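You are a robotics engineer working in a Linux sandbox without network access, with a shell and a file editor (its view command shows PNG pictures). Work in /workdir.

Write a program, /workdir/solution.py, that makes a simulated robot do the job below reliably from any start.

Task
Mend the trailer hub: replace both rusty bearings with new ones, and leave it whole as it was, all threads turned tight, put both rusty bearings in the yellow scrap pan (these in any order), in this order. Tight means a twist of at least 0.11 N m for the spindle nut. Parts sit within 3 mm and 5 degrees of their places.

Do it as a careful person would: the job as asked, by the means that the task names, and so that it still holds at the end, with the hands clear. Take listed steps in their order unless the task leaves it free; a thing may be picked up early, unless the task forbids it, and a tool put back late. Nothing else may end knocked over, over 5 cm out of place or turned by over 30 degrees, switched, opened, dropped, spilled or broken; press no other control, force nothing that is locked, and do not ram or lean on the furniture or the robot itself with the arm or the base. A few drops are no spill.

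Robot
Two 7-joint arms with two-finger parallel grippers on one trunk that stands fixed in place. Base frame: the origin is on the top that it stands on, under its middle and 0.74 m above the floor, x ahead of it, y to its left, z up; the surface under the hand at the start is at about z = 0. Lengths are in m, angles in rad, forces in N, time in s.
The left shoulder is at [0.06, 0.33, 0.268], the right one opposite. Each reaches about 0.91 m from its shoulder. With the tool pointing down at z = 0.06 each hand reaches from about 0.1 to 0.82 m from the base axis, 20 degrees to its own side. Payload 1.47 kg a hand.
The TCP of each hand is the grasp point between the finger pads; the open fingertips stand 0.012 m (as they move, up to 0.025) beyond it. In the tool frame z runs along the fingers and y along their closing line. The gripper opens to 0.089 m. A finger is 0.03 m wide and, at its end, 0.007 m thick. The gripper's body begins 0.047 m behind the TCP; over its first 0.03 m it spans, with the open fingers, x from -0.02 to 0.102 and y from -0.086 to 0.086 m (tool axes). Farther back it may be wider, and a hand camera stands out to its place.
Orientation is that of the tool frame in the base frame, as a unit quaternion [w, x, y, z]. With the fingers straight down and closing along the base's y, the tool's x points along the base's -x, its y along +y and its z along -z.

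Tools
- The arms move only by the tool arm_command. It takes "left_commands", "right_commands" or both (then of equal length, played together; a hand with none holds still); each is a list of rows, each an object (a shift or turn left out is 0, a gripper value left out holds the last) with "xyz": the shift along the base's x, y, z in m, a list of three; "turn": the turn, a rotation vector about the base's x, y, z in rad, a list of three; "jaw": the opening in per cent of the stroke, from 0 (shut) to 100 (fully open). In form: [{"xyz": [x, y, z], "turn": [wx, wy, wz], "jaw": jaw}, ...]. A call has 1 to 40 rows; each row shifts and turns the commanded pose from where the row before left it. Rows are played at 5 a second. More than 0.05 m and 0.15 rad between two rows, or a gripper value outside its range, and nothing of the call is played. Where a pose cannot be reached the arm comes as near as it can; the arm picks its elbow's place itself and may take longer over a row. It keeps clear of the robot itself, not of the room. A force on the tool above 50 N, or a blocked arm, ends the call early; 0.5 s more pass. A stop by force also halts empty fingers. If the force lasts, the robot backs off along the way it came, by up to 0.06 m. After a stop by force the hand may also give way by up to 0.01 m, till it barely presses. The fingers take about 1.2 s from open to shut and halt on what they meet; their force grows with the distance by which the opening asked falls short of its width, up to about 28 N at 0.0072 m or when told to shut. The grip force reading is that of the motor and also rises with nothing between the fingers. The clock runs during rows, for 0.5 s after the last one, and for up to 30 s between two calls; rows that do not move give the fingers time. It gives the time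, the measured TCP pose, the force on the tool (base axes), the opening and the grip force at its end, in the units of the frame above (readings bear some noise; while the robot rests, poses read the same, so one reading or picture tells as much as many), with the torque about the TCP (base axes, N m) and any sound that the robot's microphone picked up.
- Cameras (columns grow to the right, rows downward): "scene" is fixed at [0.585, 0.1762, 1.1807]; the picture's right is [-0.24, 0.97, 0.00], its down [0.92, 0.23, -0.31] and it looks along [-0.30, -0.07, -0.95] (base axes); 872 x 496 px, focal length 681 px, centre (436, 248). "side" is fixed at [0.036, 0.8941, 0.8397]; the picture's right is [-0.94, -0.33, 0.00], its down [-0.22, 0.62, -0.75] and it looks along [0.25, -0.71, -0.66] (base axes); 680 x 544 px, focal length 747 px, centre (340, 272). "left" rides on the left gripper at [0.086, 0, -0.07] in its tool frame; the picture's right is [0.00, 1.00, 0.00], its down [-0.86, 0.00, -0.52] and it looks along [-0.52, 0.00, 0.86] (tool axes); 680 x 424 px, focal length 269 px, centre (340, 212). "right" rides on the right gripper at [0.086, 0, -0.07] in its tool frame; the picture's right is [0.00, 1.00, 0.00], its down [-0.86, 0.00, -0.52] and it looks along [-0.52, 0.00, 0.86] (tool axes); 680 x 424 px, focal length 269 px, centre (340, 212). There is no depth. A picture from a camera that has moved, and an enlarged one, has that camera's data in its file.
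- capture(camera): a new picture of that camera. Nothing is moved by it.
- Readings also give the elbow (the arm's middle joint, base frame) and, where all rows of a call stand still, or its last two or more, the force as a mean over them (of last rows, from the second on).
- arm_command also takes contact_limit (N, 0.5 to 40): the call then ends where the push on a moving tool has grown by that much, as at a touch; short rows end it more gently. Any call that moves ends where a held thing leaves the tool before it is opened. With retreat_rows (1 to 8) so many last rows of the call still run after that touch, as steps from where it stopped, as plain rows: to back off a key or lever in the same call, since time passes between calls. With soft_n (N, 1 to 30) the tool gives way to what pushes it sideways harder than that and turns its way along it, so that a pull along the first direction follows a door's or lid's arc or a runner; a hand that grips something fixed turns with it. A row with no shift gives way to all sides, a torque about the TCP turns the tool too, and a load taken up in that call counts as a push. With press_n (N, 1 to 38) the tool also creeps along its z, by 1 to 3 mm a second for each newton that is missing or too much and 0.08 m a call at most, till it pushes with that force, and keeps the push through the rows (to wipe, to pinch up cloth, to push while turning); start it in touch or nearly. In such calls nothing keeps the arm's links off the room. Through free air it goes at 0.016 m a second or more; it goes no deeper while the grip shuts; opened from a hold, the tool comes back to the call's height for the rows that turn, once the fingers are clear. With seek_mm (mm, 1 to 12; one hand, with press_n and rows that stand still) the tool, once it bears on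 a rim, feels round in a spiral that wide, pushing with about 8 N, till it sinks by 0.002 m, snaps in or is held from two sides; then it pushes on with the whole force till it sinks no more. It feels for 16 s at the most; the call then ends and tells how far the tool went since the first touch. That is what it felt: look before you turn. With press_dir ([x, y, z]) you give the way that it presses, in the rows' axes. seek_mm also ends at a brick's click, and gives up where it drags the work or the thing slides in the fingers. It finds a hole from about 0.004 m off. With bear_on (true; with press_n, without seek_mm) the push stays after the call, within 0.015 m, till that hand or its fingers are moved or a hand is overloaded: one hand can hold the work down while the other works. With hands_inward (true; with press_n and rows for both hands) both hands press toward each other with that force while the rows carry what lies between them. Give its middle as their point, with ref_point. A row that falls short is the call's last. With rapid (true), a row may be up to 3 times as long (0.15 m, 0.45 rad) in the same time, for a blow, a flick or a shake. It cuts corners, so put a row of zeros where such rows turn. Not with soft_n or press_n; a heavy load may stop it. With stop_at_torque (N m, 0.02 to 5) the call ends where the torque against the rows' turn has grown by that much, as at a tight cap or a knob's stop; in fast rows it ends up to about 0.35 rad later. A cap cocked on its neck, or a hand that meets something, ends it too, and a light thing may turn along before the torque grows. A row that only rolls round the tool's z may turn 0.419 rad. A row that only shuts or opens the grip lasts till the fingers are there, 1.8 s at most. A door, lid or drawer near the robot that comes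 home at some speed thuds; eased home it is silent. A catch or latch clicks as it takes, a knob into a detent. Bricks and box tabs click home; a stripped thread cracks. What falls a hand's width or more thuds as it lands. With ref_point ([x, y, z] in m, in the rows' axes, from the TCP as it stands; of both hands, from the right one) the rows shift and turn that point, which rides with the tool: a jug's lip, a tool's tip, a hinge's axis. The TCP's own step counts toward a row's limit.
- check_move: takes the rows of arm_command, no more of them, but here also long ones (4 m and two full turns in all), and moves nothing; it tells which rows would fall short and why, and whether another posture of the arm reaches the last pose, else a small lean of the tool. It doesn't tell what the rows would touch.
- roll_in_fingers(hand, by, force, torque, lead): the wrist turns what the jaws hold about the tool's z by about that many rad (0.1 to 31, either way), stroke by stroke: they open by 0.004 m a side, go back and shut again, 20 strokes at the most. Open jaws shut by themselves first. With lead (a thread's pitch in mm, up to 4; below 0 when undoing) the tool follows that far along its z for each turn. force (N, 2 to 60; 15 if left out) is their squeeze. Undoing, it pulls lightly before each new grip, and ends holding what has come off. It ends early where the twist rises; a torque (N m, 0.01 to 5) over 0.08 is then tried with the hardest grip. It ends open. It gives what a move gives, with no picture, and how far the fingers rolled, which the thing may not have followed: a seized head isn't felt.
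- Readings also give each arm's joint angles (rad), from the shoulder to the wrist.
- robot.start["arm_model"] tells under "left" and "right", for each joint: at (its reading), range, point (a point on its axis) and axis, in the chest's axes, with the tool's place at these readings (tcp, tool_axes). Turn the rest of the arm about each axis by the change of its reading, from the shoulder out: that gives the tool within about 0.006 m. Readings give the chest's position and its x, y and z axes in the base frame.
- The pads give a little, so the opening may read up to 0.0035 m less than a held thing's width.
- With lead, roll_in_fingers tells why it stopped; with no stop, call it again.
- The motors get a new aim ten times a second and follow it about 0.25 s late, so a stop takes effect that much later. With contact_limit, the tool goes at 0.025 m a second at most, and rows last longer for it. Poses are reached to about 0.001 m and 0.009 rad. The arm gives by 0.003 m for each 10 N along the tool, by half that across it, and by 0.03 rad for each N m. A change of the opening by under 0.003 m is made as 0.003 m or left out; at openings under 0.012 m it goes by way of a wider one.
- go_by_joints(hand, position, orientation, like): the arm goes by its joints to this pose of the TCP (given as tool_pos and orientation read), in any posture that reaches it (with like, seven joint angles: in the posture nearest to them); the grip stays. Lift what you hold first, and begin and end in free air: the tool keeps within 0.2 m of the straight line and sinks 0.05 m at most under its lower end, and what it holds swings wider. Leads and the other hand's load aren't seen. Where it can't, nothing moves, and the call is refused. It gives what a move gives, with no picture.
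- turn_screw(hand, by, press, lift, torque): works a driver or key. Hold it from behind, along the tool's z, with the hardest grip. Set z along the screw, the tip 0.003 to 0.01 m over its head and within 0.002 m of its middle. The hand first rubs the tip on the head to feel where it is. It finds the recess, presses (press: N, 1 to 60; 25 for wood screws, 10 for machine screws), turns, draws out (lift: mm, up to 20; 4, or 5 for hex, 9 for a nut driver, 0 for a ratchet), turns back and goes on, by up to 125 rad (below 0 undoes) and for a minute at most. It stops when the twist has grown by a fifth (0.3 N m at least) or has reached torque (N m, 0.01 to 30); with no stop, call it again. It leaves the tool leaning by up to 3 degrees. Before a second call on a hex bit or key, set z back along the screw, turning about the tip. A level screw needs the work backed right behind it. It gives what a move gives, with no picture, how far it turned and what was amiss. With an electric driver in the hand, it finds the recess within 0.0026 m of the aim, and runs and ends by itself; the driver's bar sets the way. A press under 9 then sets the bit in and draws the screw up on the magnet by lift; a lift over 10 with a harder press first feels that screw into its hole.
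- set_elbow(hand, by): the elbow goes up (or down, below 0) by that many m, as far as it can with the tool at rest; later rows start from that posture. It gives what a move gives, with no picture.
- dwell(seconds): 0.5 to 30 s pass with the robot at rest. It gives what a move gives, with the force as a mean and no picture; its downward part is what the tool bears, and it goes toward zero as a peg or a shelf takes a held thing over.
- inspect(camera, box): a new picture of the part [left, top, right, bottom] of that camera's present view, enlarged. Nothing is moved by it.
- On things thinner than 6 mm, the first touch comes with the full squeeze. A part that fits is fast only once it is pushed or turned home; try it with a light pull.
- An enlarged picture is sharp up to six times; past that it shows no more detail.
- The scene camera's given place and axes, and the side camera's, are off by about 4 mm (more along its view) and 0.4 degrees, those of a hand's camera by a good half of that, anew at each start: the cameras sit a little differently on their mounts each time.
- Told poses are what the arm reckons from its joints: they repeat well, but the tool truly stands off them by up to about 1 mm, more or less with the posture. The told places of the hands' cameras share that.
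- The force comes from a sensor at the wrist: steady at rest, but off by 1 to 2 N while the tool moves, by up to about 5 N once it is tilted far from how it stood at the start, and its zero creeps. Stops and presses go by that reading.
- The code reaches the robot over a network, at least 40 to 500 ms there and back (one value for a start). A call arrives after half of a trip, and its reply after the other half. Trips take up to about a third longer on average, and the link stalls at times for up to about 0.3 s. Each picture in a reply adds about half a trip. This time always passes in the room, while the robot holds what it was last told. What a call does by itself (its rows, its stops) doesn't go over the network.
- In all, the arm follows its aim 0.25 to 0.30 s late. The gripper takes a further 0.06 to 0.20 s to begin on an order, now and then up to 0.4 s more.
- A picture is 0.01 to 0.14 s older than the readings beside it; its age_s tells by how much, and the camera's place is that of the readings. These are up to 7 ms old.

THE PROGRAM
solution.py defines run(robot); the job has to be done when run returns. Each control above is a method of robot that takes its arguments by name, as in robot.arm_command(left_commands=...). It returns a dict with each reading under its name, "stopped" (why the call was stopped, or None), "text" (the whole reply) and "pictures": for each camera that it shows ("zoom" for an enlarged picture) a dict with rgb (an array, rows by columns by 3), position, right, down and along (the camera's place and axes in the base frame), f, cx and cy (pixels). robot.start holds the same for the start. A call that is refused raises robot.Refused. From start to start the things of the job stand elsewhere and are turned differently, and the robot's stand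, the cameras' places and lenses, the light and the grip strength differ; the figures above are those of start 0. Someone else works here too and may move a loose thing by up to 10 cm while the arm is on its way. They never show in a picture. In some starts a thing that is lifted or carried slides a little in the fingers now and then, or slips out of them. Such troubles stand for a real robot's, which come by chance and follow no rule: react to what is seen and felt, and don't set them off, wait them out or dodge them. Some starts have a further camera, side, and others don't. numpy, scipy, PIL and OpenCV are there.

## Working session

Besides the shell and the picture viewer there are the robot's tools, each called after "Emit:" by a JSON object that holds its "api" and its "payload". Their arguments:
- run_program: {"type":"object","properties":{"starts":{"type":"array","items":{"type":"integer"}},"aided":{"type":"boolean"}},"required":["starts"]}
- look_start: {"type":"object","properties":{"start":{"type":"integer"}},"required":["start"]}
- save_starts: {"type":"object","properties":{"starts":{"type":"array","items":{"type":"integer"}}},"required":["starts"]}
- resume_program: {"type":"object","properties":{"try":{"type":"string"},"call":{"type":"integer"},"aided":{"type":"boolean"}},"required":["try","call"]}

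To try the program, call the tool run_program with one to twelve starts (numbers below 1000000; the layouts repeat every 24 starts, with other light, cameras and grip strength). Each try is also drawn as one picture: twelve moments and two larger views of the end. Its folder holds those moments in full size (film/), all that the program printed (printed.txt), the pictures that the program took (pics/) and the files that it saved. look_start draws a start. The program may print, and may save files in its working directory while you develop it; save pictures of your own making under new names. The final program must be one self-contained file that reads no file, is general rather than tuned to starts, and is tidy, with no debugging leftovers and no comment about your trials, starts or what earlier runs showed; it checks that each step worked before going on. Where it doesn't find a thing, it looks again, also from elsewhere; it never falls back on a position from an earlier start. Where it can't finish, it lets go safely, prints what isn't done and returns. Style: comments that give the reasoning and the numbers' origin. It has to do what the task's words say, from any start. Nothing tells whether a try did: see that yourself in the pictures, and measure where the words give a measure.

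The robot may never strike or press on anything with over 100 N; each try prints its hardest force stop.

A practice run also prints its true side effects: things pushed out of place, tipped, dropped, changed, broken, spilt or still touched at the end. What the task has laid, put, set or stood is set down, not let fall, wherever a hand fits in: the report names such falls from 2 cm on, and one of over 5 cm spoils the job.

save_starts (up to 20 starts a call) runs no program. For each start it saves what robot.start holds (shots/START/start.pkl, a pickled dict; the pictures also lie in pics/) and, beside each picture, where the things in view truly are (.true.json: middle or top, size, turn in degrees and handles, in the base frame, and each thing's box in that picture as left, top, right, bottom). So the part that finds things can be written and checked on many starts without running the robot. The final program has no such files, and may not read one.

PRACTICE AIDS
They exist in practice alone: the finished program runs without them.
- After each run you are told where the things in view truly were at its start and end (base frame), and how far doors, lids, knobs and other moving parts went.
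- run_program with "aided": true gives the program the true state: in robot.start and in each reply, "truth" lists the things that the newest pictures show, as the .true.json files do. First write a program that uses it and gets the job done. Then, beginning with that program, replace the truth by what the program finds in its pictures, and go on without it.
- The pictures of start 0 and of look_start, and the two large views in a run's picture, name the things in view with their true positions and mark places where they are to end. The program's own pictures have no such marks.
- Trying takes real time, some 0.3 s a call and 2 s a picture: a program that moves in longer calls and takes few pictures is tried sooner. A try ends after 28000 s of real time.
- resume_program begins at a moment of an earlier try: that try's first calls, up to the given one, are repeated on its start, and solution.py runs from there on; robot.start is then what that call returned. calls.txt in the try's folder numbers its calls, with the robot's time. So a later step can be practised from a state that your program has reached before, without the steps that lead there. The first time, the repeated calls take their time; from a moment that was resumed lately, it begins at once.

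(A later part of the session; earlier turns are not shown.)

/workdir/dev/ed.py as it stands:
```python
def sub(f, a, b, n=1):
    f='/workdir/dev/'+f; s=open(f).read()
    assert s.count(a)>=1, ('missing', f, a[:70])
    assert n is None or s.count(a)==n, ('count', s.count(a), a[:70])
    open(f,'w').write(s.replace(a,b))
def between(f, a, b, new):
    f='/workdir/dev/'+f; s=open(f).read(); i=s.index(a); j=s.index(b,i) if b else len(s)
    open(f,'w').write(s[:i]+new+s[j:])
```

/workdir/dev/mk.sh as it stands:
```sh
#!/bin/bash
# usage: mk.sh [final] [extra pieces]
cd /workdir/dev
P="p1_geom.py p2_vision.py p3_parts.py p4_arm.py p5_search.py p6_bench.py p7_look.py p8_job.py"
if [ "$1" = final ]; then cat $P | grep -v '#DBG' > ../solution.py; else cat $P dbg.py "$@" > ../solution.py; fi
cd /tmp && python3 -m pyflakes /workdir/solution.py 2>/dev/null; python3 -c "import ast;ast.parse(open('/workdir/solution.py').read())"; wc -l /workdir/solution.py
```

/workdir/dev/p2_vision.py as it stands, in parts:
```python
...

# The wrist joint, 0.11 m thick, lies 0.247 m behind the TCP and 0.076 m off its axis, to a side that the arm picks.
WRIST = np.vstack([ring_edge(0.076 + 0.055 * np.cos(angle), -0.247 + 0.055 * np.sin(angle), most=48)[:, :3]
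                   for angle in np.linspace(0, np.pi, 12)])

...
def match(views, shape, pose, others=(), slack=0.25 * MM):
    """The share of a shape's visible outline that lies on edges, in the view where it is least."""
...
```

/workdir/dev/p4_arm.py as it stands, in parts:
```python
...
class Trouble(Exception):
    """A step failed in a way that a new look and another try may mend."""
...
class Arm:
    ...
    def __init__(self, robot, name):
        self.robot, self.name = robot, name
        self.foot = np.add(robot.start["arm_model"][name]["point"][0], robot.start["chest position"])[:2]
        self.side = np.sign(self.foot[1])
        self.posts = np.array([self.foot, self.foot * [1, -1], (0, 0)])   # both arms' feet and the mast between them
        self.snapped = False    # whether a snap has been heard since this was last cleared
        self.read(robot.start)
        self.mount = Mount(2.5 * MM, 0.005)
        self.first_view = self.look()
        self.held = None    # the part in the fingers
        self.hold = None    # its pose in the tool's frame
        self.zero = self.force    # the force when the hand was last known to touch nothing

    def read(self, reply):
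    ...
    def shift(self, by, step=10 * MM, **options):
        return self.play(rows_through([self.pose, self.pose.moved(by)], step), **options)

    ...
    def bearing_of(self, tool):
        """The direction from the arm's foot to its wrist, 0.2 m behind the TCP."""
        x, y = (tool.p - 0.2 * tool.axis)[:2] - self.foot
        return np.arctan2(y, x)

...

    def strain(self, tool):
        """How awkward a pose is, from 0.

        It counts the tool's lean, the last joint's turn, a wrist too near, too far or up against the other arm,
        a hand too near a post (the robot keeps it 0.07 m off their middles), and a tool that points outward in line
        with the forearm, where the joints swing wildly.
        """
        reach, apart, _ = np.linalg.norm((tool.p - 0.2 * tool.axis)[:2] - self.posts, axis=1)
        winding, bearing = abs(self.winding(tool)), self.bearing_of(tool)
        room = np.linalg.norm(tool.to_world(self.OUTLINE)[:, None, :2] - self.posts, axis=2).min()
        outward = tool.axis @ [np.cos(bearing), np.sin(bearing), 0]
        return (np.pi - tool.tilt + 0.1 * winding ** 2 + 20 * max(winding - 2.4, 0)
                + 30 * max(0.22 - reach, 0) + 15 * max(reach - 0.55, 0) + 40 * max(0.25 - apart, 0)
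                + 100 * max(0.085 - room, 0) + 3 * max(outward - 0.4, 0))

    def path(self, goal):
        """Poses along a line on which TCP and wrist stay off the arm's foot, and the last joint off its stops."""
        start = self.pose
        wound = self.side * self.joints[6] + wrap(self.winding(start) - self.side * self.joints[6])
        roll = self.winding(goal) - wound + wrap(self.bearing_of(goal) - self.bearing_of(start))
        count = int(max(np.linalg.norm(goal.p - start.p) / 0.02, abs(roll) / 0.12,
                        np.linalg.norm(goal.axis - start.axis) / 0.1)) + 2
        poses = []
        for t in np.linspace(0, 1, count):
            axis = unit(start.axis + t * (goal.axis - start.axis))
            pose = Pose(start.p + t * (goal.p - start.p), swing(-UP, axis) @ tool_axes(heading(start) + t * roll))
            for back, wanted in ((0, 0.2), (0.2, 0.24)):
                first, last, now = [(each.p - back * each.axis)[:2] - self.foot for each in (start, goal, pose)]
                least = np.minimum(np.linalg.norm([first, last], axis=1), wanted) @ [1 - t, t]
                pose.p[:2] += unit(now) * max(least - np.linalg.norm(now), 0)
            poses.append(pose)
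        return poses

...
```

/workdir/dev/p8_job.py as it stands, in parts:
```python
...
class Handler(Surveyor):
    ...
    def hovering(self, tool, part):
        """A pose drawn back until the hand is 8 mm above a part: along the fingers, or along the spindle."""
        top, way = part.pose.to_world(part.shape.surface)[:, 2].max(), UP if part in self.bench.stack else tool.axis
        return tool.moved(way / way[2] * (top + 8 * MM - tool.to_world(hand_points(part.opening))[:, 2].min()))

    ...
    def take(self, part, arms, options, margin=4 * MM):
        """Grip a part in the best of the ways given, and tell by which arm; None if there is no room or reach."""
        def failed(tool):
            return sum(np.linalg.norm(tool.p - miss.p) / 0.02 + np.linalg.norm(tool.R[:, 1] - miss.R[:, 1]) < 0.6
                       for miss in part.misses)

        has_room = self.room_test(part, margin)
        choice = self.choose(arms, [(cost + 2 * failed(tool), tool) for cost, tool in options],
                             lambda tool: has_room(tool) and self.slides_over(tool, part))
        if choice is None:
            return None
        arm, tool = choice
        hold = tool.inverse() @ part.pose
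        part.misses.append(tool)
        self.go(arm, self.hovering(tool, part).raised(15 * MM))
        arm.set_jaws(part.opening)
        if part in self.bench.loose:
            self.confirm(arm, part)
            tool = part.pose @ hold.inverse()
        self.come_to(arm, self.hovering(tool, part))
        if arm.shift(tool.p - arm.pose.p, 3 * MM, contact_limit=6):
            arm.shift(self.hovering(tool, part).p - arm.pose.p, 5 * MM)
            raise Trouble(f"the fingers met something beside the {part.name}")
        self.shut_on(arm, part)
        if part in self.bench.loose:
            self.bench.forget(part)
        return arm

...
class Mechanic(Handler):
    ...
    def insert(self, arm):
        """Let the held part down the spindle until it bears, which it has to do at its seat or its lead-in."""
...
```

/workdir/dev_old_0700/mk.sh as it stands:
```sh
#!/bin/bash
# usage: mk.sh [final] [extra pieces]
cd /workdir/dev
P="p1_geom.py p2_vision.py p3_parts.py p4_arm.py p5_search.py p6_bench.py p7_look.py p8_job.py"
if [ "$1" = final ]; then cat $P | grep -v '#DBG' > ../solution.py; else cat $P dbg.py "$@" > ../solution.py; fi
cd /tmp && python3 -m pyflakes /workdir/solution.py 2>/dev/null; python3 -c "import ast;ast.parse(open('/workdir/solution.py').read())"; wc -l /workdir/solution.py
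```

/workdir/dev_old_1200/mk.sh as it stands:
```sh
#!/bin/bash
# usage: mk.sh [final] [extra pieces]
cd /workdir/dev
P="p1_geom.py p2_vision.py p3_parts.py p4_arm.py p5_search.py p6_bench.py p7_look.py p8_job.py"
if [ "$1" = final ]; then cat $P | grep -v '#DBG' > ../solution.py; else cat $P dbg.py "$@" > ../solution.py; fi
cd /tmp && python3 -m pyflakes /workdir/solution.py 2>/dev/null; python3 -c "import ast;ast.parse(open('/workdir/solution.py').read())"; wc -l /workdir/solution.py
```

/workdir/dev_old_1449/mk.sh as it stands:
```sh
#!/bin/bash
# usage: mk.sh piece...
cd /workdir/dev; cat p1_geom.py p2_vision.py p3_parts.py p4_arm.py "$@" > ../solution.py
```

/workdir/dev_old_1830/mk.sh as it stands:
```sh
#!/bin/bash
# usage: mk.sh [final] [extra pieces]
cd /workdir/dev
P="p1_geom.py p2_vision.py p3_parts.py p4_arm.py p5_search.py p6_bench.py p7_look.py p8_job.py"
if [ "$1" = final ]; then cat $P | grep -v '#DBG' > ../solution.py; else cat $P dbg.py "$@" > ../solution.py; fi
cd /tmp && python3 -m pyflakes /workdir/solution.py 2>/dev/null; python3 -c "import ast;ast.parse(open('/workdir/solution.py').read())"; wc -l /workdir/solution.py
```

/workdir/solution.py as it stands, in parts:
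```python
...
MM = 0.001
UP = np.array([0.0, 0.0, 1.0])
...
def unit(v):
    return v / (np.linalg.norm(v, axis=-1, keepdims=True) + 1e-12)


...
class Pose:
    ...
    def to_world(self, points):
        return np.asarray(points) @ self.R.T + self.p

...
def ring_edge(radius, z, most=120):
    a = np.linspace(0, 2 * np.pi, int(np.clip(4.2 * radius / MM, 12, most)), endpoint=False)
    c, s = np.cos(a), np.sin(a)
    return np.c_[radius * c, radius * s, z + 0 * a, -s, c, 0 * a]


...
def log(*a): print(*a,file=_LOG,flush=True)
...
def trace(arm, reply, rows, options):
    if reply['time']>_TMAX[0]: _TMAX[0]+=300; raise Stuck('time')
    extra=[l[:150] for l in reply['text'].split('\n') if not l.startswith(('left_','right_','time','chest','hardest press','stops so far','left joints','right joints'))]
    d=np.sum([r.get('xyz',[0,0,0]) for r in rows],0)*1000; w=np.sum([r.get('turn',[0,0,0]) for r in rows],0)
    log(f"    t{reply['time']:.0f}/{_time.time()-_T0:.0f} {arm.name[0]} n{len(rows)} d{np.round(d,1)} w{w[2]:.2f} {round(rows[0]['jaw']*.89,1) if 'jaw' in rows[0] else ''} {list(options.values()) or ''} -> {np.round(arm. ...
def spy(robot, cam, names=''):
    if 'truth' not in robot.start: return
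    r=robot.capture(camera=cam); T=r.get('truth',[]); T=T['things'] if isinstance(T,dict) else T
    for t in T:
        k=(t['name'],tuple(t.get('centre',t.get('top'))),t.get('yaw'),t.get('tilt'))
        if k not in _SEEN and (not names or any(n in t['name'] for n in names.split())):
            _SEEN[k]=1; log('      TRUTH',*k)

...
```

```bash
cd /workdir; python3 - <<'E'
import sys; sys.path.insert(0,'/workdir/dev')
from ed import *
sub('p4_arm.py','''        self.foot = np.add(robot.start["arm_model"][name]["point"][0], robot.start["chest position"])[:2]
        self.side = np.sign(self.foot[1])
''','''        self.shoulder = np.add(robot.start["arm_model"][name]["point"][0], robot.start["chest position"])
        self.foot, self.side = self.shoulder[:2], np.sign(self.shoulder[1])
''')
between('p4_arm.py','    def strain(self, tool):','    def path(self, goal):','''    def span(self, tool):
        """The distance from shoulder to wrist joint, which stands off the tool's axis towards the elbow, 0.3 m up."""
        wrist = tool.p - WRIST_BACK * tool.axis - self.shoulder
        aside = 0.3 * UP - wrist
        return np.linalg.norm(wrist + WRIST_OFF * unit(aside - (aside @ tool.axis) * tool.axis))

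    def strain(self, tool):
        """How awkward a pose is, from 0.

        It counts the tool's lean, the last joint's turn, a wrist too near, too far or up against the other arm,
        an elbow near its stop (at a span of 0.134 m), a hand too near a post (the robot keeps it 0.07 m off their
        middles), and a tool that points outward in line with the forearm, where the joints swing wildly.
        """
        reach, apart, _ = np.linalg.norm((tool.p - 0.2 * tool.axis)[:2] - self.posts, axis=1)
        winding, bearing = abs(self.winding(tool)), self.bearing_of(tool)
        room = np.linalg.norm(tool.to_world(self.OUTLINE)[:, None, :2] - self.posts, axis=2).min()
        outward = tool.axis @ [np.cos(bearing), np.sin(bearing), 0]
        return (np.pi - tool.tilt + 0.1 * winding ** 2 + 20 * max(winding - 2.4, 0)
                + 30 * max(0.22 - reach, 0) + 15 * max(reach - 0.55, 0) + 40 * max(0.25 - apart, 0)
                + 250 * max(0.145 - self.span(tool), 0) + 100 * max(0.085 - room, 0) + 3 * max(outward - 0.4, 0))

''')
sub('p2_vision.py','''# The wrist joint, 0.11 m thick, lies 0.247 m behind the TCP and 0.076 m off its axis, to a side that the arm picks.
WRIST = np.vstack([ring_edge(0.076 + 0.055 * np.cos(angle), -0.247 + 0.055 * np.sin(angle), most=48)[:, :3]
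''','''# The wrist joint, 0.11 m thick, lies this far behind the TCP and off its axis, to a side that the arm picks.
WRIST_BACK, WRIST_OFF = 0.247, 0.076
WRIST = np.vstack([ring_edge(WRIST_OFF + 0.055 * np.cos(angle), 0.055 * np.sin(angle) - WRIST_BACK, most=48)[:, :3]
''')
sub('p8_job.py','''        if arm.shift(tool.p - arm.pose.p, 3 * MM, contact_limit=6):
            arm.shift(self.hovering(tool, part).p - arm.pose.p, 5 * MM)
            raise Trouble(f"the fingers met something beside the {part.name}")
''','''        if arm.shift(tool.p - arm.pose.p, 3 * MM, contact_limit=6) or np.linalg.norm(tool.p - arm.pose.p) > 4 * MM:
            arm.shift(self.hovering(tool, part).p - arm.pose.p, 5 * MM)
            raise Trouble(f"the fingers do not get down beside the {part.name}")
''')
E
dev/mk.sh; cat > /tmp/t53.py <<'E'
# which grip is chosen first for every new bearing of all known layouts
import os,glob,json,pickle; os.chdir('/tmp')
exec(open('/workdir/solution.py').read())
class A(Arm):
    def __init__(s,side):
        s.name='left' if side>0 else 'right'; s.side=side; s.shoulder=np.array([0.06,0.33*side,0.268]); s.foot=s.shoulder[:2]; s.posts=np.array([s.foot,s.foot*[1,-1],(0,0)])
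import re
seen={}
for f in sorted(glob.glob('/workdir/runs/0[34]*/trace.txt')):
    n=int(f.split('start')[1].split('/')[0])%24
    for l in open(f):
        if l.startswith('STEP noting'): break
        m=re.match(r'EXAMINED new .*\] \[(.*?)\] tilt (\S+) score (\S+)',l)
        if m and float(m[3])>0.4:
            p=np.array(m[1].split(),float)
            L=seen.setdefault(n,[])
            if all(np.linalg.norm(p-q[0])>15 for q in L): L.append((p,float(m[2])))
for n in sorted(seen): print(n,[(p.round().tolist(),round(t,1),int(1000*np.linalg.norm(p[:2]/1000-[.06,-.33]))) for p,t in seen[n]])
E
python3 /tmp/t53.py
```

```text
2202 /workdir/solution.py
0 [([227.0, 197.0, 26.0], 0.0, 552), ([307.0, -186.0, 25.0], 0.0, 286)]
1 [([247.0, -63.0, 27.0], 0.0, 326), ([255.0, -176.0, 24.0], 0.0, 248)]
2 [([329.0, -109.0, 27.0], 0.0, 348), ([209.0, -93.0, 26.0], 0.0, 280)]
3 [([235.0, 120.0, 26.0], 0.0, 482), ([301.0, -250.0, 19.0], 0.7, 253)]
4 [([323.0, -108.0, 26.0], 0.0, 344), ([159.0, -277.0, 18.0], 0.6, 112)]
5 [([163.0, -64.0, 20.0], 0.8, 285), ([258.0, -83.0, 26.0], 0.0, 316)]
6 [([317.0, -216.0, 25.0], 0.0, 280), ([187.0, -325.0, 25.0], 0.0, 127), ([193.0, -304.0, 25.0], 0.0, 135)]
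7 [([203.0, -167.0, 25.0], 0.0, 216), ([335.0, -125.0, 26.0], 0.0, 343)]
8 [([201.0, -49.0, 26.0], 0.0, 314), ([331.0, -242.0, 24.0], 0.0, 284)]
9 [([207.0, 43.0, 26.0], 0.0, 401), ([222.0, -69.0, 26.0], 0.0, 306)]
10 [([332.0, -142.0, 26.0], 0.1, 330), ([304.0, -316.0, 24.0], 0.0, 244)]
11 [([253.0, -128.0, 26.0], 0.0, 279), ([159.0, -233.0, 18.0], 0.6, 138), ([106.0, -155.0, 10.0], 0.0, 181)]
12 [([218.0, 106.0, 26.0], 0.0, 463), ([293.0, -226.0, 25.0], 0.0, 255)]
13 [([240.0, -261.0, 25.0], 0.0, 193), ([219.0, -335.0, 25.0], 0.0, 159)]
14 [([311.0, -163.0, 24.0], 0.0, 301), ([207.0, -92.0, 26.0], 0.0, 279)]
15 [([197.0, 38.0, 26.0], 0.0, 392), ([160.0, -260.0, 19.0], 0.6, 121)]
16 [([200.0, 70.0, 25.0], 0.0, 424), ([293.0, -222.0, 24.0], 0.0, 256)]
17 [([235.0, -98.0, 27.0], 0.0, 290), ([258.0, -318.0, 24.0], 0.0, 198)]
18 [([162.0, 4.0, 20.0], 0.7, 349), ([254.0, -169.0, 24.0], 0.0, 252), ([311.0, -192.0, 24.0], 0.0, 286)]
19 [([237.0, -102.0, 25.0], 0.0, 288), ([334.0, -266.0, 25.0], 0.0, 281)]
20 [([160.0, -4.0, 19.0], 0.6, 341), ([303.0, -258.0, 24.0], 0.0, 253)]
21 [([192.0, -84.0, 26.0], 0.0, 278), ([282.0, -266.0, 25.0], 0.0, 230)]
22 [([157.0, -158.0, 18.0], 0.6, 197), ([296.0, -267.0, 24.0], 0.0, 244), ([245.0, -30.0, 31.0], 0.2, 352), ([79.0, -113.0, 10.0], 0.0, 218)]
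23 [([236.0, -3.0, 27.0], 0.0, 371), ([205.0, -221.0, 25.0], 0.0, 181)]
```

```bash
cd /workdir; dev/mk.sh final; grep -c "DBG\|log(\|spy(\|trace(" solution.py; awk 'length>120{print FILENAME":"NR}' solution.py; sed -n 1,130p solution.py
```

```text
2140 /workdir/solution.py
2
"""Replace the two rusty bearings of a trailer hub, and put them in the scrap pan.

The hub stands on an upright spindle. One arm takes its seven parts off from the top down, parks them on the board,
and builds the hub up again with the new bearings. Only then do the rusty ones go into the pan, as the task orders.

The parts fit with some 0.35 mm of play, far less than the cameras' told places are off by. So each hand's camera is
first calibrated on the scene, every thing is measured by fitting its outline to close pictures, and the last
millimetres are felt. Every step looks or feels whether it worked, and can start anew from whatever state it finds:
a part that has slipped or been moved is searched for, picked up as it lies and stood upright again.

Lengths are in metres and in the base frame, unless a docstring or the factor MM says otherwise.
"""
import contextlib
import functools
import itertools

import cv2
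import numpy as np
from scipy.ndimage import maximum_filter1d
from scipy.spatial.transform import Rotation

MM = 0.001
UP = np.array([0.0, 0.0, 1.0])


# ---------------------------------------------------------------- poses

def unit(v):
    return v / (np.linalg.norm(v, axis=-1, keepdims=True) + 1e-12)


def turn(vector):
    return Rotation.from_rotvec(vector).as_matrix()


def turn_of(matrix):
    return Rotation.from_matrix(matrix).as_rotvec()


def wrap(angle, period=2 * np.pi):
    return (angle + period / 2) % period - period / 2


def swing(a, b):
    """The shortest rotation that takes the direction a into b."""
    axis = np.cross(a, b)
    if np.linalg.norm(axis) < 1e-9:
        axis = np.cross(a, [0.6, 0.8, 0.0]) * 1e-9
    return turn(axis / np.linalg.norm(axis) * np.arctan2(np.linalg.norm(axis), a @ b))


class Pose:
    """A rigid frame: origin p, axes as the columns of R."""

    def __init__(self, p=(0, 0, 0), R=None):
        self.p = np.array(p, float)
        self.R = np.eye(3) if R is None else np.array(R, float)

    def __matmul__(self, other):
        return Pose(self.p + self.R @ other.p, self.R @ other.R)

    def inverse(self):
        return Pose(-self.R.T @ self.p, self.R.T)

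    def to_world(self, points):
        return np.asarray(points) @ self.R.T + self.p

    def to_local(self, points):
        return (np.asarray(points) - self.p) @ self.R

    def moved(self, shift=(0, 0, 0), by=(0, 0, 0)):
        """Shifted, and turned about its own origin, both in the outer frame's axes."""
        return Pose(self.p + shift, turn(by) @ self.R)

    def raised(self, height):
        return self.moved(height * UP)

    @property
    def axis(self):
        return self.R[:, 2]

    @property
    def tilt(self):
        return float(np.arccos(np.clip(self.R[2, 2], -1, 1)))

    @property
    def yaw(self):
        x = swing(self.axis, UP) @ self.R[:, 0]
        return float(np.arctan2(x[1], x[0]))


def level_pose(p, yaw=0.0):
    return Pose(p, turn(yaw * UP))


def tool_axes(yaw, lean=0.0):
    """Fingers down, turned about the vertical, then leant about their closing line.

    The camera stands out towards yaw + pi, and a lean above 0 lifts it.
    """
    return turn(yaw * UP) @ np.diag([-1.0, 1.0, -1.0]) @ turn([0, lean, 0])


# ---------------------------------------------------------------- shapes

def box_distance(points, low, high):
    gap = np.maximum(np.asarray(low) - points, points - np.asarray(high))
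    return np.linalg.norm(np.maximum(gap, 0), axis=-1) + np.minimum(gap.max(axis=-1), 0)


def line_edge(a, b, spacing=1.5 * MM):
    """Points along a straight edge, each row as point and tangent."""
    a, b = np.array(a, float), np.array(b, float)
    n = int(np.clip(np.linalg.norm(b - a) / spacing, 2, 80))
    points = a + ((np.arange(n) + 0.5) / n)[:, None] * (b - a)
    return np.hstack([points, np.tile(unit(b - a), (n, 1))])


def placed(edges, pose):
    return np.hstack([pose.to_world(edges[:, :3]), edges[:, 3:] @ pose.R.T])


def loop_edge(corners, spacing=1.5 * MM):
    return np.vstack([line_edge(a, b, spacing) for a, b in zip(corners, np.roll(corners, -1, 0))])


def ring_edge(radius, z, most=120):
    a = np.linspace(0, 2 * np.pi, int(np.clip(4.2 * radius / MM, 12, most)), endpoint=False)
    c, s = np.cos(a), np.sin(a)
    return np.c_[radius * c, radius * s, z + 0 * a, -s, c, 0 * a]
```

```bash
cd /workdir; grep -n "DBG\|log(\|spy(\|trace(" solution.py | cut -c1-150; python3 -m pyflakes solution.py; cp solution.py final_v2.py
```

```text
392:        image = cv2.GaussianBlur(np.log(self.rgb.astype(np.float32) + 30), (0, 0), 1.2)
946:    change = np.subtract(*[np.log(cv2.blur(view.rgb, (3, 3)).astype(np.float32) + 20) for view in (after, before)])
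python3.13: No module named pyflakes
```

Emit:
{"api": "run_program", "payload": {"starts": [212,213,214,215,216,217,218,219,220,221,222,223]}}

```text
start 212: the program ran to its end; ended at 2190 s after 1108 calls; force stops 0; side effects: none; picture: runs/047_start212/film.png
truly, at the start (base frame, m): new blue bearing middle [0.302, -0.259, 0.024], turned 35.0 degrees; new blue bearing middle [0.159, -0.005, 0.018], turned -78.0 degrees; hub body middle [0.24, 0.25, 0.1], turned -90.0 degrees; dust cap middle [0.24, 0.25, 0.144], turned -90.0 degrees; yellow scrap pan inside top [0.54, -0.27, 0.004], turned -90.0 degrees; hub board middle [0.28, 0.0, 0.009], turned -90.0 degrees; hub leaflet middle [0.543, 0.14, 0.133], turned -81.0 degrees; axle stand middle [0.24, 0.25, 0.085], turned -90.0 degrees; yellow scrap pan middle [0.54, -0.27, 0.014], turned -90.0 degrees
truly, at the end (base frame, m): new blue bearing middle [0.24, 0.25, 0.128], turned 70.0 degrees; new blue bearing middle [0.239, 0.251, 0.076], turned 165.0 degrees; hub body middle [0.239, 0.251, 0.1], turned 177.0 degrees; dust cap middle [0.239, 0.251, 0.144], turned -72.0 degrees; rusty bearing middle [0.54, -0.293, 0.013], turned -119.0 degrees; rusty bearing middle [0.546, -0.237, 0.013], turned -75.0 degrees; yellow scrap pan inside top [0.54, -0.27, 0.004], turned -90.0 degrees
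Trouble: the new inner bearing left the fingers.
Trouble: the spacer left the fingers.
Trouble: the hub body left the fingers.
Trouble: the spindle nut left the fingers.
The hub is mended and both rusty bearings are in the pan.

start 213: the program ran to its end; ended at 1573 s after 878 calls; force stops 0; side effects: none; picture: runs/047_start213/film.png
truly, at the start (base frame, m): new blue bearing middle [0.281, -0.267, 0.024], turned 157.0 degrees; new blue bearing middle [0.191, -0.085, 0.026], turned 126.0 degrees; hub body middle [0.24, 0.25, 0.1], turned -90.0 degrees; dust cap middle [0.24, 0.25, 0.144], turned -90.0 degrees; yellow scrap pan inside top [0.54, -0.27, 0.004], turned -90.0 degrees; hub leaflet middle [0.543, 0.193, 0.133], turned -79.0 degrees; axle stand middle [0.24, 0.25, 0.085], turned -90.0 degrees; hub board middle [0.28, 0.0, 0.009], turned -90.0 degrees; yellow scrap pan middle [0.54, -0.27, 0.014], turned -90.0 degrees
truly, at the end (base frame, m): new blue bearing middle [0.24, 0.25, 0.128], turned -157.0 degrees; new blue bearing middle [0.241, 0.25, 0.076], turned 49.0 degrees; hub body middle [0.241, 0.25, 0.1], turned -94.0 degrees; dust cap middle [0.241, 0.25, 0.144], turned -60.0 degrees; rusty bearing middle [0.542, -0.293, 0.013], turned -120.0 degrees; rusty bearing middle [0.542, -0.237, 0.013], turned -75.0 degrees; yellow scrap pan inside top [0.54, -0.27, 0.004], turned -90.0 degrees
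The hub is mended and both rusty bearings are in the pan.

start 214: the program ran to its end; ended at 1616 s after 865 calls; force stops 0; side effects: none; picture: runs/047_start214/film.png
truly, at the start (base frame, m): new blue bearing middle [0.158, -0.157, 0.018], turned 100.0 degrees; new blue bearing middle [0.295, -0.268, 0.024], turned 161.0 degrees; hub body middle [0.24, 0.25, 0.1], turned -90.0 degrees; dust cap middle [0.24, 0.25, 0.144], turned -90.0 degrees; yellow scrap pan inside top [0.54, -0.27, 0.004], turned -90.0 degrees; axle stand middle [0.24, 0.25, 0.085], turned -90.0 degrees; hub board middle [0.28, 0.0, 0.009], turned -90.0 degrees; hub leaflet middle [0.547, 0.179, 0.133], turned -96.0 degrees
truly, at the end (base frame, m): new blue bearing middle [0.242, 0.25, 0.076], turned -172.0 degrees; new blue bearing middle [0.242, 0.249, 0.128], turned -156.0 degrees; hub body middle [0.242, 0.249, 0.1], turned -91.0 degrees; dust cap middle [0.242, 0.249, 0.144], turned -59.0 degrees; rusty bearing middle [0.54, -0.236, 0.013], turned -59.0 degrees; rusty bearing middle [0.54, -0.302, 0.013], turned -75.0 degrees; yellow scrap pan inside top [0.54, -0.27, 0.004], turned -90.0 degrees
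The hub is mended and both rusty bearings are in the pan.

start 215: the program ran to its end; ended at 1697 s after 857 calls; force stops 0; side effects: none; picture: runs/047_start215/film.png
truly, at the start (base frame, m): new blue bearing middle [0.236, -0.004, 0.026], turned -24.0 degrees; new blue bearing middle [0.205, -0.223, 0.024], turned -36.0 degrees; hub body middle [0.24, 0.25, 0.1], turned -90.0 degrees; dust cap middle [0.24, 0.25, 0.144], turned -90.0 degrees; yellow scrap pan inside top [0.54, -0.27, 0.004], turned -90.0 degrees; hub board middle [0.28, 0.0, 0.009], turned -90.0 degrees; hub leaflet middle [0.561, 0.175, 0.133], turned -81.0 degrees; axle stand middle [0.24, 0.25, 0.085], turned -90.0 degrees; yellow scrap pan middle [0.54, -0.27, 0.014], turned -90.0 degrees
truly, at the end (base frame, m): new blue bearing middle [0.239, 0.25, 0.076], turned -117.0 degrees; new blue bearing middle [0.239, 0.25, 0.128], turned 22.0 degrees; hub body middle [0.239, 0.251, 0.1], turned -93.0 degrees; dust cap middle [0.239, 0.251, 0.144], turned -45.0 degrees; rusty bearing middle [0.54, -0.294, 0.013], turned -105.0 degrees; rusty bearing middle [0.541, -0.238, 0.013], turned -59.0 degrees; yellow scrap pan inside top [0.54, -0.27, 0.004], turned -90.0 degrees
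The hub is mended and both rusty bearings are in the pan.

start 216: the program ran to its end; ended at 1703 s after 888 calls; force stops 0; side effects: none; picture: runs/047_start216/film.png
truly, at the start (base frame, m): new blue bearing middle [0.226, 0.197, 0.026], turned -138.0 degrees; new blue bearing middle [0.308, -0.186, 0.024], turned 92.0 degrees; hub body middle [0.24, 0.35, 0.1], turned -90.0 degrees; dust cap middle [0.24, 0.35, 0.144], turned -90.0 degrees; yellow scrap pan inside top [0.54, -0.17, 0.004], turned -90.0 degrees; hub leaflet middle [0.546, 0.212, 0.133], turned -100.0 degrees; hub board middle [0.28, 0.1, 0.009], turned -90.0 degrees
truly, at the end (base frame, m): new blue bearing middle [0.239, 0.35, 0.076], turned 103.0 degrees; new blue bearing middle [0.239, 0.35, 0.128], turned 172.0 degrees; hub body middle [0.238, 0.35, 0.1], turned -91.0 degrees; dust cap middle [0.238, 0.35, 0.144], turned -60.0 degrees; rusty bearing middle [0.543, -0.138, 0.013], turned -165.0 degrees; rusty bearing middle [0.543, -0.201, 0.013], turned -105.0 degrees; yellow scrap pan inside top [0.54, -0.17, 0.004], turned -90.0 degrees
Trouble: the spacer left the fingers.
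Trouble: the spacer is not where it was.
Trouble: the hub body does not go down to its seat.
The hub is mended and both rusty bearings are in the pan.

start 217: the program ran to its end; ended at 1818 s after 814 calls; force stops 0; side effects: none; picture: runs/047_start217/film.png
truly, at the start (base frame, m): new blue bearing middle [0.254, -0.175, 0.024], turned 45.0 degrees; new blue bearing middle [0.246, -0.062, 0.026], turned 108.0 degrees; hub body middle [0.24, 0.25, 0.1], turned -90.0 degrees; dust cap middle [0.24, 0.25, 0.144], turned -90.0 degrees; yellow scrap pan inside top [0.54, -0.27, 0.004], turned -90.0 degrees; hub leaflet middle [0.532, 0.238, 0.133], turned -82.0 degrees; axle stand middle [0.24, 0.25, 0.085], turned -90.0 degrees; hub board middle [0.28, 0.0, 0.009], turned -90.0 degrees
truly, at the end (base frame, m): new blue bearing middle [0.24, 0.25, 0.128], turned 86.0 degrees; new blue bearing middle [0.241, 0.25, 0.076], turned 106.0 degrees; hub body middle [0.241, 0.25, 0.1], turned -92.0 degrees; dust cap middle [0.241, 0.25, 0.144], turned -75.0 degrees; rusty bearing middle [0.539, -0.293, 0.013], turned -120.0 degrees; rusty bearing middle [0.54, -0.238, 0.013], turned -105.0 degrees; yellow scrap pan inside top [0.54, -0.27, 0.004], turned -90.0 degrees
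The hub is mended and both rusty bearings are in the pan.

start 218: the program ran to its end; ended at 1790 s after 788 calls; force stops 0; side effects: none; picture: runs/047_start218/film.png
truly, at the start (base frame, m): new blue bearing middle [0.328, -0.108, 0.026], turned -158.0 degrees; new blue bearing middle [0.208, -0.092, 0.026], turned 151.0 degrees; hub body middle [0.24, 0.25, 0.1], turned -90.0 degrees; dust cap middle [0.24, 0.25, 0.144], turned -90.0 degrees; yellow scrap pan inside top [0.54, -0.27, 0.004], turned -90.0 degrees; hub leaflet middle [0.544, 0.214, 0.133], turned -85.0 degrees; axle stand middle [0.24, 0.25, 0.085], turned -90.0 degrees; hub board middle [0.28, 0.0, 0.009], turned -90.0 degrees
truly, at the end (base frame, m): new blue bearing middle [0.241, 0.249, 0.128], turned -113.0 degrees; new blue bearing middle [0.241, 0.249, 0.076], turned 76.0 degrees; hub body middle [0.241, 0.25, 0.1], turned -91.0 degrees; dust cap middle [0.241, 0.25, 0.144], turned -59.0 degrees; rusty bearing middle [0.544, -0.292, 0.013], turned -119.0 degrees; rusty bearing middle [0.544, -0.238, 0.013], turned -59.0 degrees; yellow scrap pan inside top [0.54, -0.27, 0.004], turned -90.0 degrees
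Trouble: the spacer left the fingers.
The hub is mended and both rusty bearings are in the pan.

start 219: the program ran to its end; ended at 1624 s after 853 calls; force stops 0; side effects: none; picture: runs/047_start219/film.png
truly, at the start (base frame, m): new blue bearing middle [0.301, -0.25, 0.019], turned 41.0 degrees; new blue bearing middle [0.236, 0.12, 0.026], turned 89.0 degrees; hub body middle [0.24, 0.35, 0.1], turned -90.0 degrees; dust cap middle [0.24, 0.35, 0.144], turned -90.0 degrees; yellow scrap pan inside top [0.54, -0.17, 0.004], turned -90.0 degrees; hub leaflet middle [0.519, 0.245, 0.133], turned -93.0 degrees; axle stand middle [0.24, 0.35, 0.085], turned -90.0 degrees; yellow scrap pan middle [0.54, -0.17, 0.014], turned -90.0 degrees; hub board middle [0.28, 0.1, 0.009], turned -90.0 degrees
truly, at the end (base frame, m): new blue bearing middle [0.24, 0.35, 0.128], turned -152.0 degrees; new blue bearing middle [0.241, 0.35, 0.076], turned 164.0 degrees; hub body middle [0.24, 0.35, 0.1], turned -90.0 degrees; dust cap middle [0.24, 0.35, 0.144], turned -60.0 degrees; rusty bearing middle [0.54, -0.201, 0.013], turned 165.0 degrees; rusty bearing middle [0.539, -0.138, 0.013], turned -117.0 degrees; yellow scrap pan inside top [0.54, -0.17, 0.004], turned -90.0 degrees
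Trouble: the rusty outer bearing is not where it was.
The hub is mended and both rusty bearings are in the pan.

start 220: the program ran to its end; ended at 1953 s after 1007 calls; force stops 0; side effects: none; picture: runs/047_start220/film.png
truly, at the start (base frame, m): new blue bearing middle [0.324, -0.109, 0.026], turned 103.0 degrees; new blue bearing middle [0.159, -0.278, 0.018], turned 17.0 degrees; hub body middle [0.24, 0.25, 0.1], turned -90.0 degrees; dust cap middle [0.24, 0.25, 0.144], turned -90.0 degrees; yellow scrap pan inside top [0.54, -0.27, 0.004], turned -90.0 degrees; hub leaflet middle [0.514, 0.078, 0.133], turned -88.0 degrees; hub board middle [0.28, 0.0, 0.009], turned -90.0 degrees; axle stand middle [0.24, 0.25, 0.085], turned -90.0 degrees
truly, at the end (base frame, m): new blue bearing middle [0.241, 0.251, 0.076], turned 12.0 degrees; new blue bearing middle [0.241, 0.251, 0.128], turned 10.0 degrees; hub body middle [0.241, 0.251, 0.1], turned -92.0 degrees; dust cap middle [0.241, 0.251, 0.144], turned -74.0 degrees; rusty bearing middle [0.541, -0.293, 0.013], turned -125.0 degrees; rusty bearing middle [0.54, -0.237, 0.013], turned 150.0 degrees; yellow scrap pan inside top [0.54, -0.27, 0.004], turned -90.0 degrees
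Trouble: the new outer bearing left the fingers.
Trouble: the rusty outer bearing left the fingers.
Trouble: the rusty outer bearing left the fingers.
The hub is mended and both rusty bearings are in the pan.

start 221: the program ran to its end; ended at 1714 s after 915 calls; force stops 0; side effects: none; picture: runs/047_start221/film.png
truly, at the start (base frame, m): new blue bearing middle [0.162, -0.064, 0.02], turned 101.0 degrees; new blue bearing middle [0.259, -0.083, 0.026], turned 110.0 degrees; hub body middle [0.24, 0.25, 0.1], turned -90.0 degrees; dust cap middle [0.24, 0.25, 0.144], turned -90.0 degrees; yellow scrap pan inside top [0.54, -0.27, 0.004], turned -90.0 degrees; hub board middle [0.28, 0.0, 0.009], turned -90.0 degrees; hub leaflet middle [0.548, 0.173, 0.133], turned -103.0 degrees; axle stand middle [0.24, 0.25, 0.085], turned -90.0 degrees
truly, at the end (base frame, m): new blue bearing middle [0.24, 0.251, 0.076], turned 47.0 degrees; new blue bearing middle [0.24, 0.251, 0.128], turned 143.0 degrees; hub body middle [0.24, 0.251, 0.1], turned -91.0 degrees; dust cap middle [0.24, 0.251, 0.144], turned -60.0 degrees; rusty bearing middle [0.54, -0.294, 0.013], turned -121.0 degrees; rusty bearing middle [0.539, -0.238, 0.013], turned 178.0 degrees; yellow scrap pan inside top [0.54, -0.27, 0.004], turned -90.0 degrees
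Trouble: the spindle nut left the fingers.
The hub is mended and both rusty bearings are in the pan.

start 222: the program ran to its end; ended at 1567 s after 792 calls; force stops 0; side effects: none; picture: runs/047_start222/film.png
truly, at the start (base frame, m): new blue bearing middle [0.187, -0.325, 0.024], turned 75.0 degrees; new blue bearing middle [0.316, -0.216, 0.024], turned -128.0 degrees; hub body middle [0.24, 0.25, 0.1], turned -90.0 degrees; dust cap middle [0.24, 0.25, 0.144], turned -90.0 degrees; yellow scrap pan inside top [0.54, -0.27, 0.004], turned -90.0 degrees; hub leaflet middle [0.551, 0.205, 0.133], turned -97.0 degrees; axle stand middle [0.24, 0.25, 0.085], turned -90.0 degrees; hub board middle [0.28, 0.0, 0.009], turned -90.0 degrees; yellow scrap pan middle [0.54, -0.27, 0.014], turned -90.0 degrees
truly, at the end (base frame, m): new blue bearing middle [0.24, 0.25, 0.076], turned 88.0 degrees; new blue bearing middle [0.24, 0.25, 0.128], turned -87.0 degrees; hub body middle [0.241, 0.25, 0.1], turned -92.0 degrees; dust cap middle [0.241, 0.25, 0.144], turned -75.0 degrees; rusty bearing middle [0.54, -0.293, 0.013], turned -165.0 degrees; rusty bearing middle [0.541, -0.236, 0.013], turned -75.0 degrees; yellow scrap pan inside top [0.54, -0.27, 0.004], turned -90.0 degrees
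The hub is mended and both rusty bearings are in the pan.

start 223: the program ran to its end; ended at 1435 s after 807 calls; force stops 0; side effects: none; picture: runs/047_start223/film.png
truly, at the start (base frame, m): new blue bearing middle [0.336, -0.123, 0.026], turned 90.0 degrees; new blue bearing middle [0.202, -0.168, 0.024], turned 27.0 degrees; hub body middle [0.24, 0.25, 0.1], turned -90.0 degrees; dust cap middle [0.24, 0.25, 0.144], turned -90.0 degrees; yellow scrap pan inside top [0.54, -0.27, 0.004], turned -90.0 degrees; hub leaflet middle [0.517, 0.186, 0.133], turned -86.0 degrees; hub board middle [0.28, 0.0, 0.009], turned -90.0 degrees; axle stand middle [0.24, 0.25, 0.085], turned -90.0 degrees
truly, at the end (base frame, m): new blue bearing middle [0.242, 0.25, 0.128], turned 117.0 degrees; new blue bearing middle [0.242, 0.25, 0.076], turned 40.0 degrees; hub body middle [0.242, 0.25, 0.1], turned -91.0 degrees; dust cap middle [0.242, 0.25, 0.144], turned -64.0 degrees; rusty bearing middle [0.54, -0.301, 0.013], turned -180.0 degrees; rusty bearing middle [0.539, -0.236, 0.013], turned 149.0 degrees; yellow scrap pan inside top [0.54, -0.27, 0.004], turned -90.0 degrees
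Trouble: the spacer is not where it was.
The hub is mended and both rusty bearings are in the pan.
```

View /workdir/runs/047_start212/film.png

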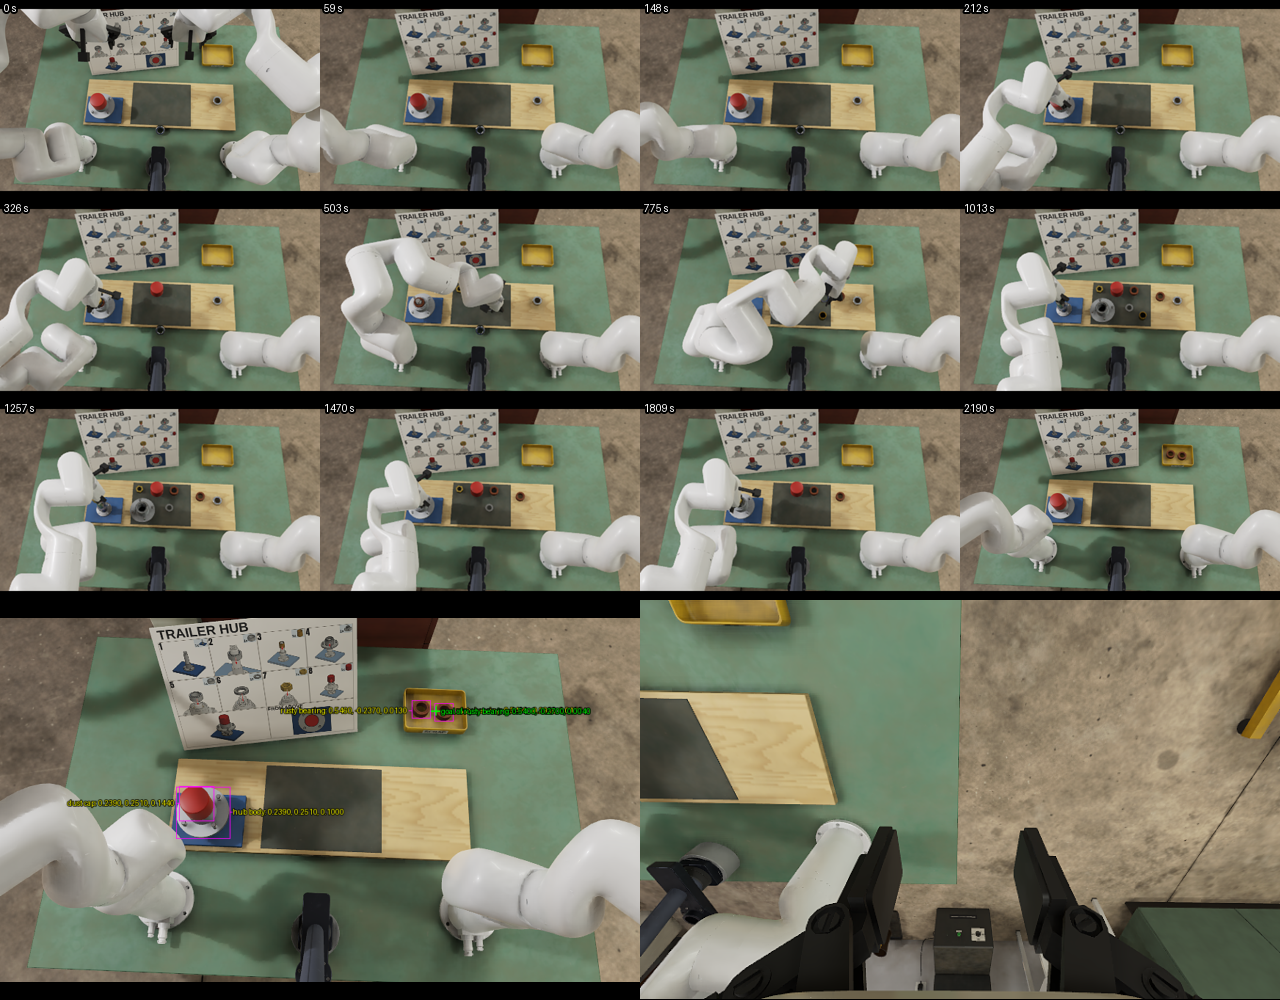

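```bash
cd /workdir; ls runs/047_start212 runs/047_start212/film; tail -3 runs/047_start212/calls.txt | cut -c1-200; grep -il "hardest" runs/047_start212/*.txt
```

```text
runs/047_start212:
calls.txt
film
film.png
pics
printed.txt
solution.py

runs/047_start212/film:
00_0s.png
01_59s.png
02_148s.png
03_212s.png
04_326s.png
05_503s.png
06_775s.png
07_1013s.png
08_1257s.png
09_1470s.png
10_1809s.png
11_2190s.png
1106 2188.9 s arm_command
1107 2189.1 s inspect
1108 2189.4 s inspect
```

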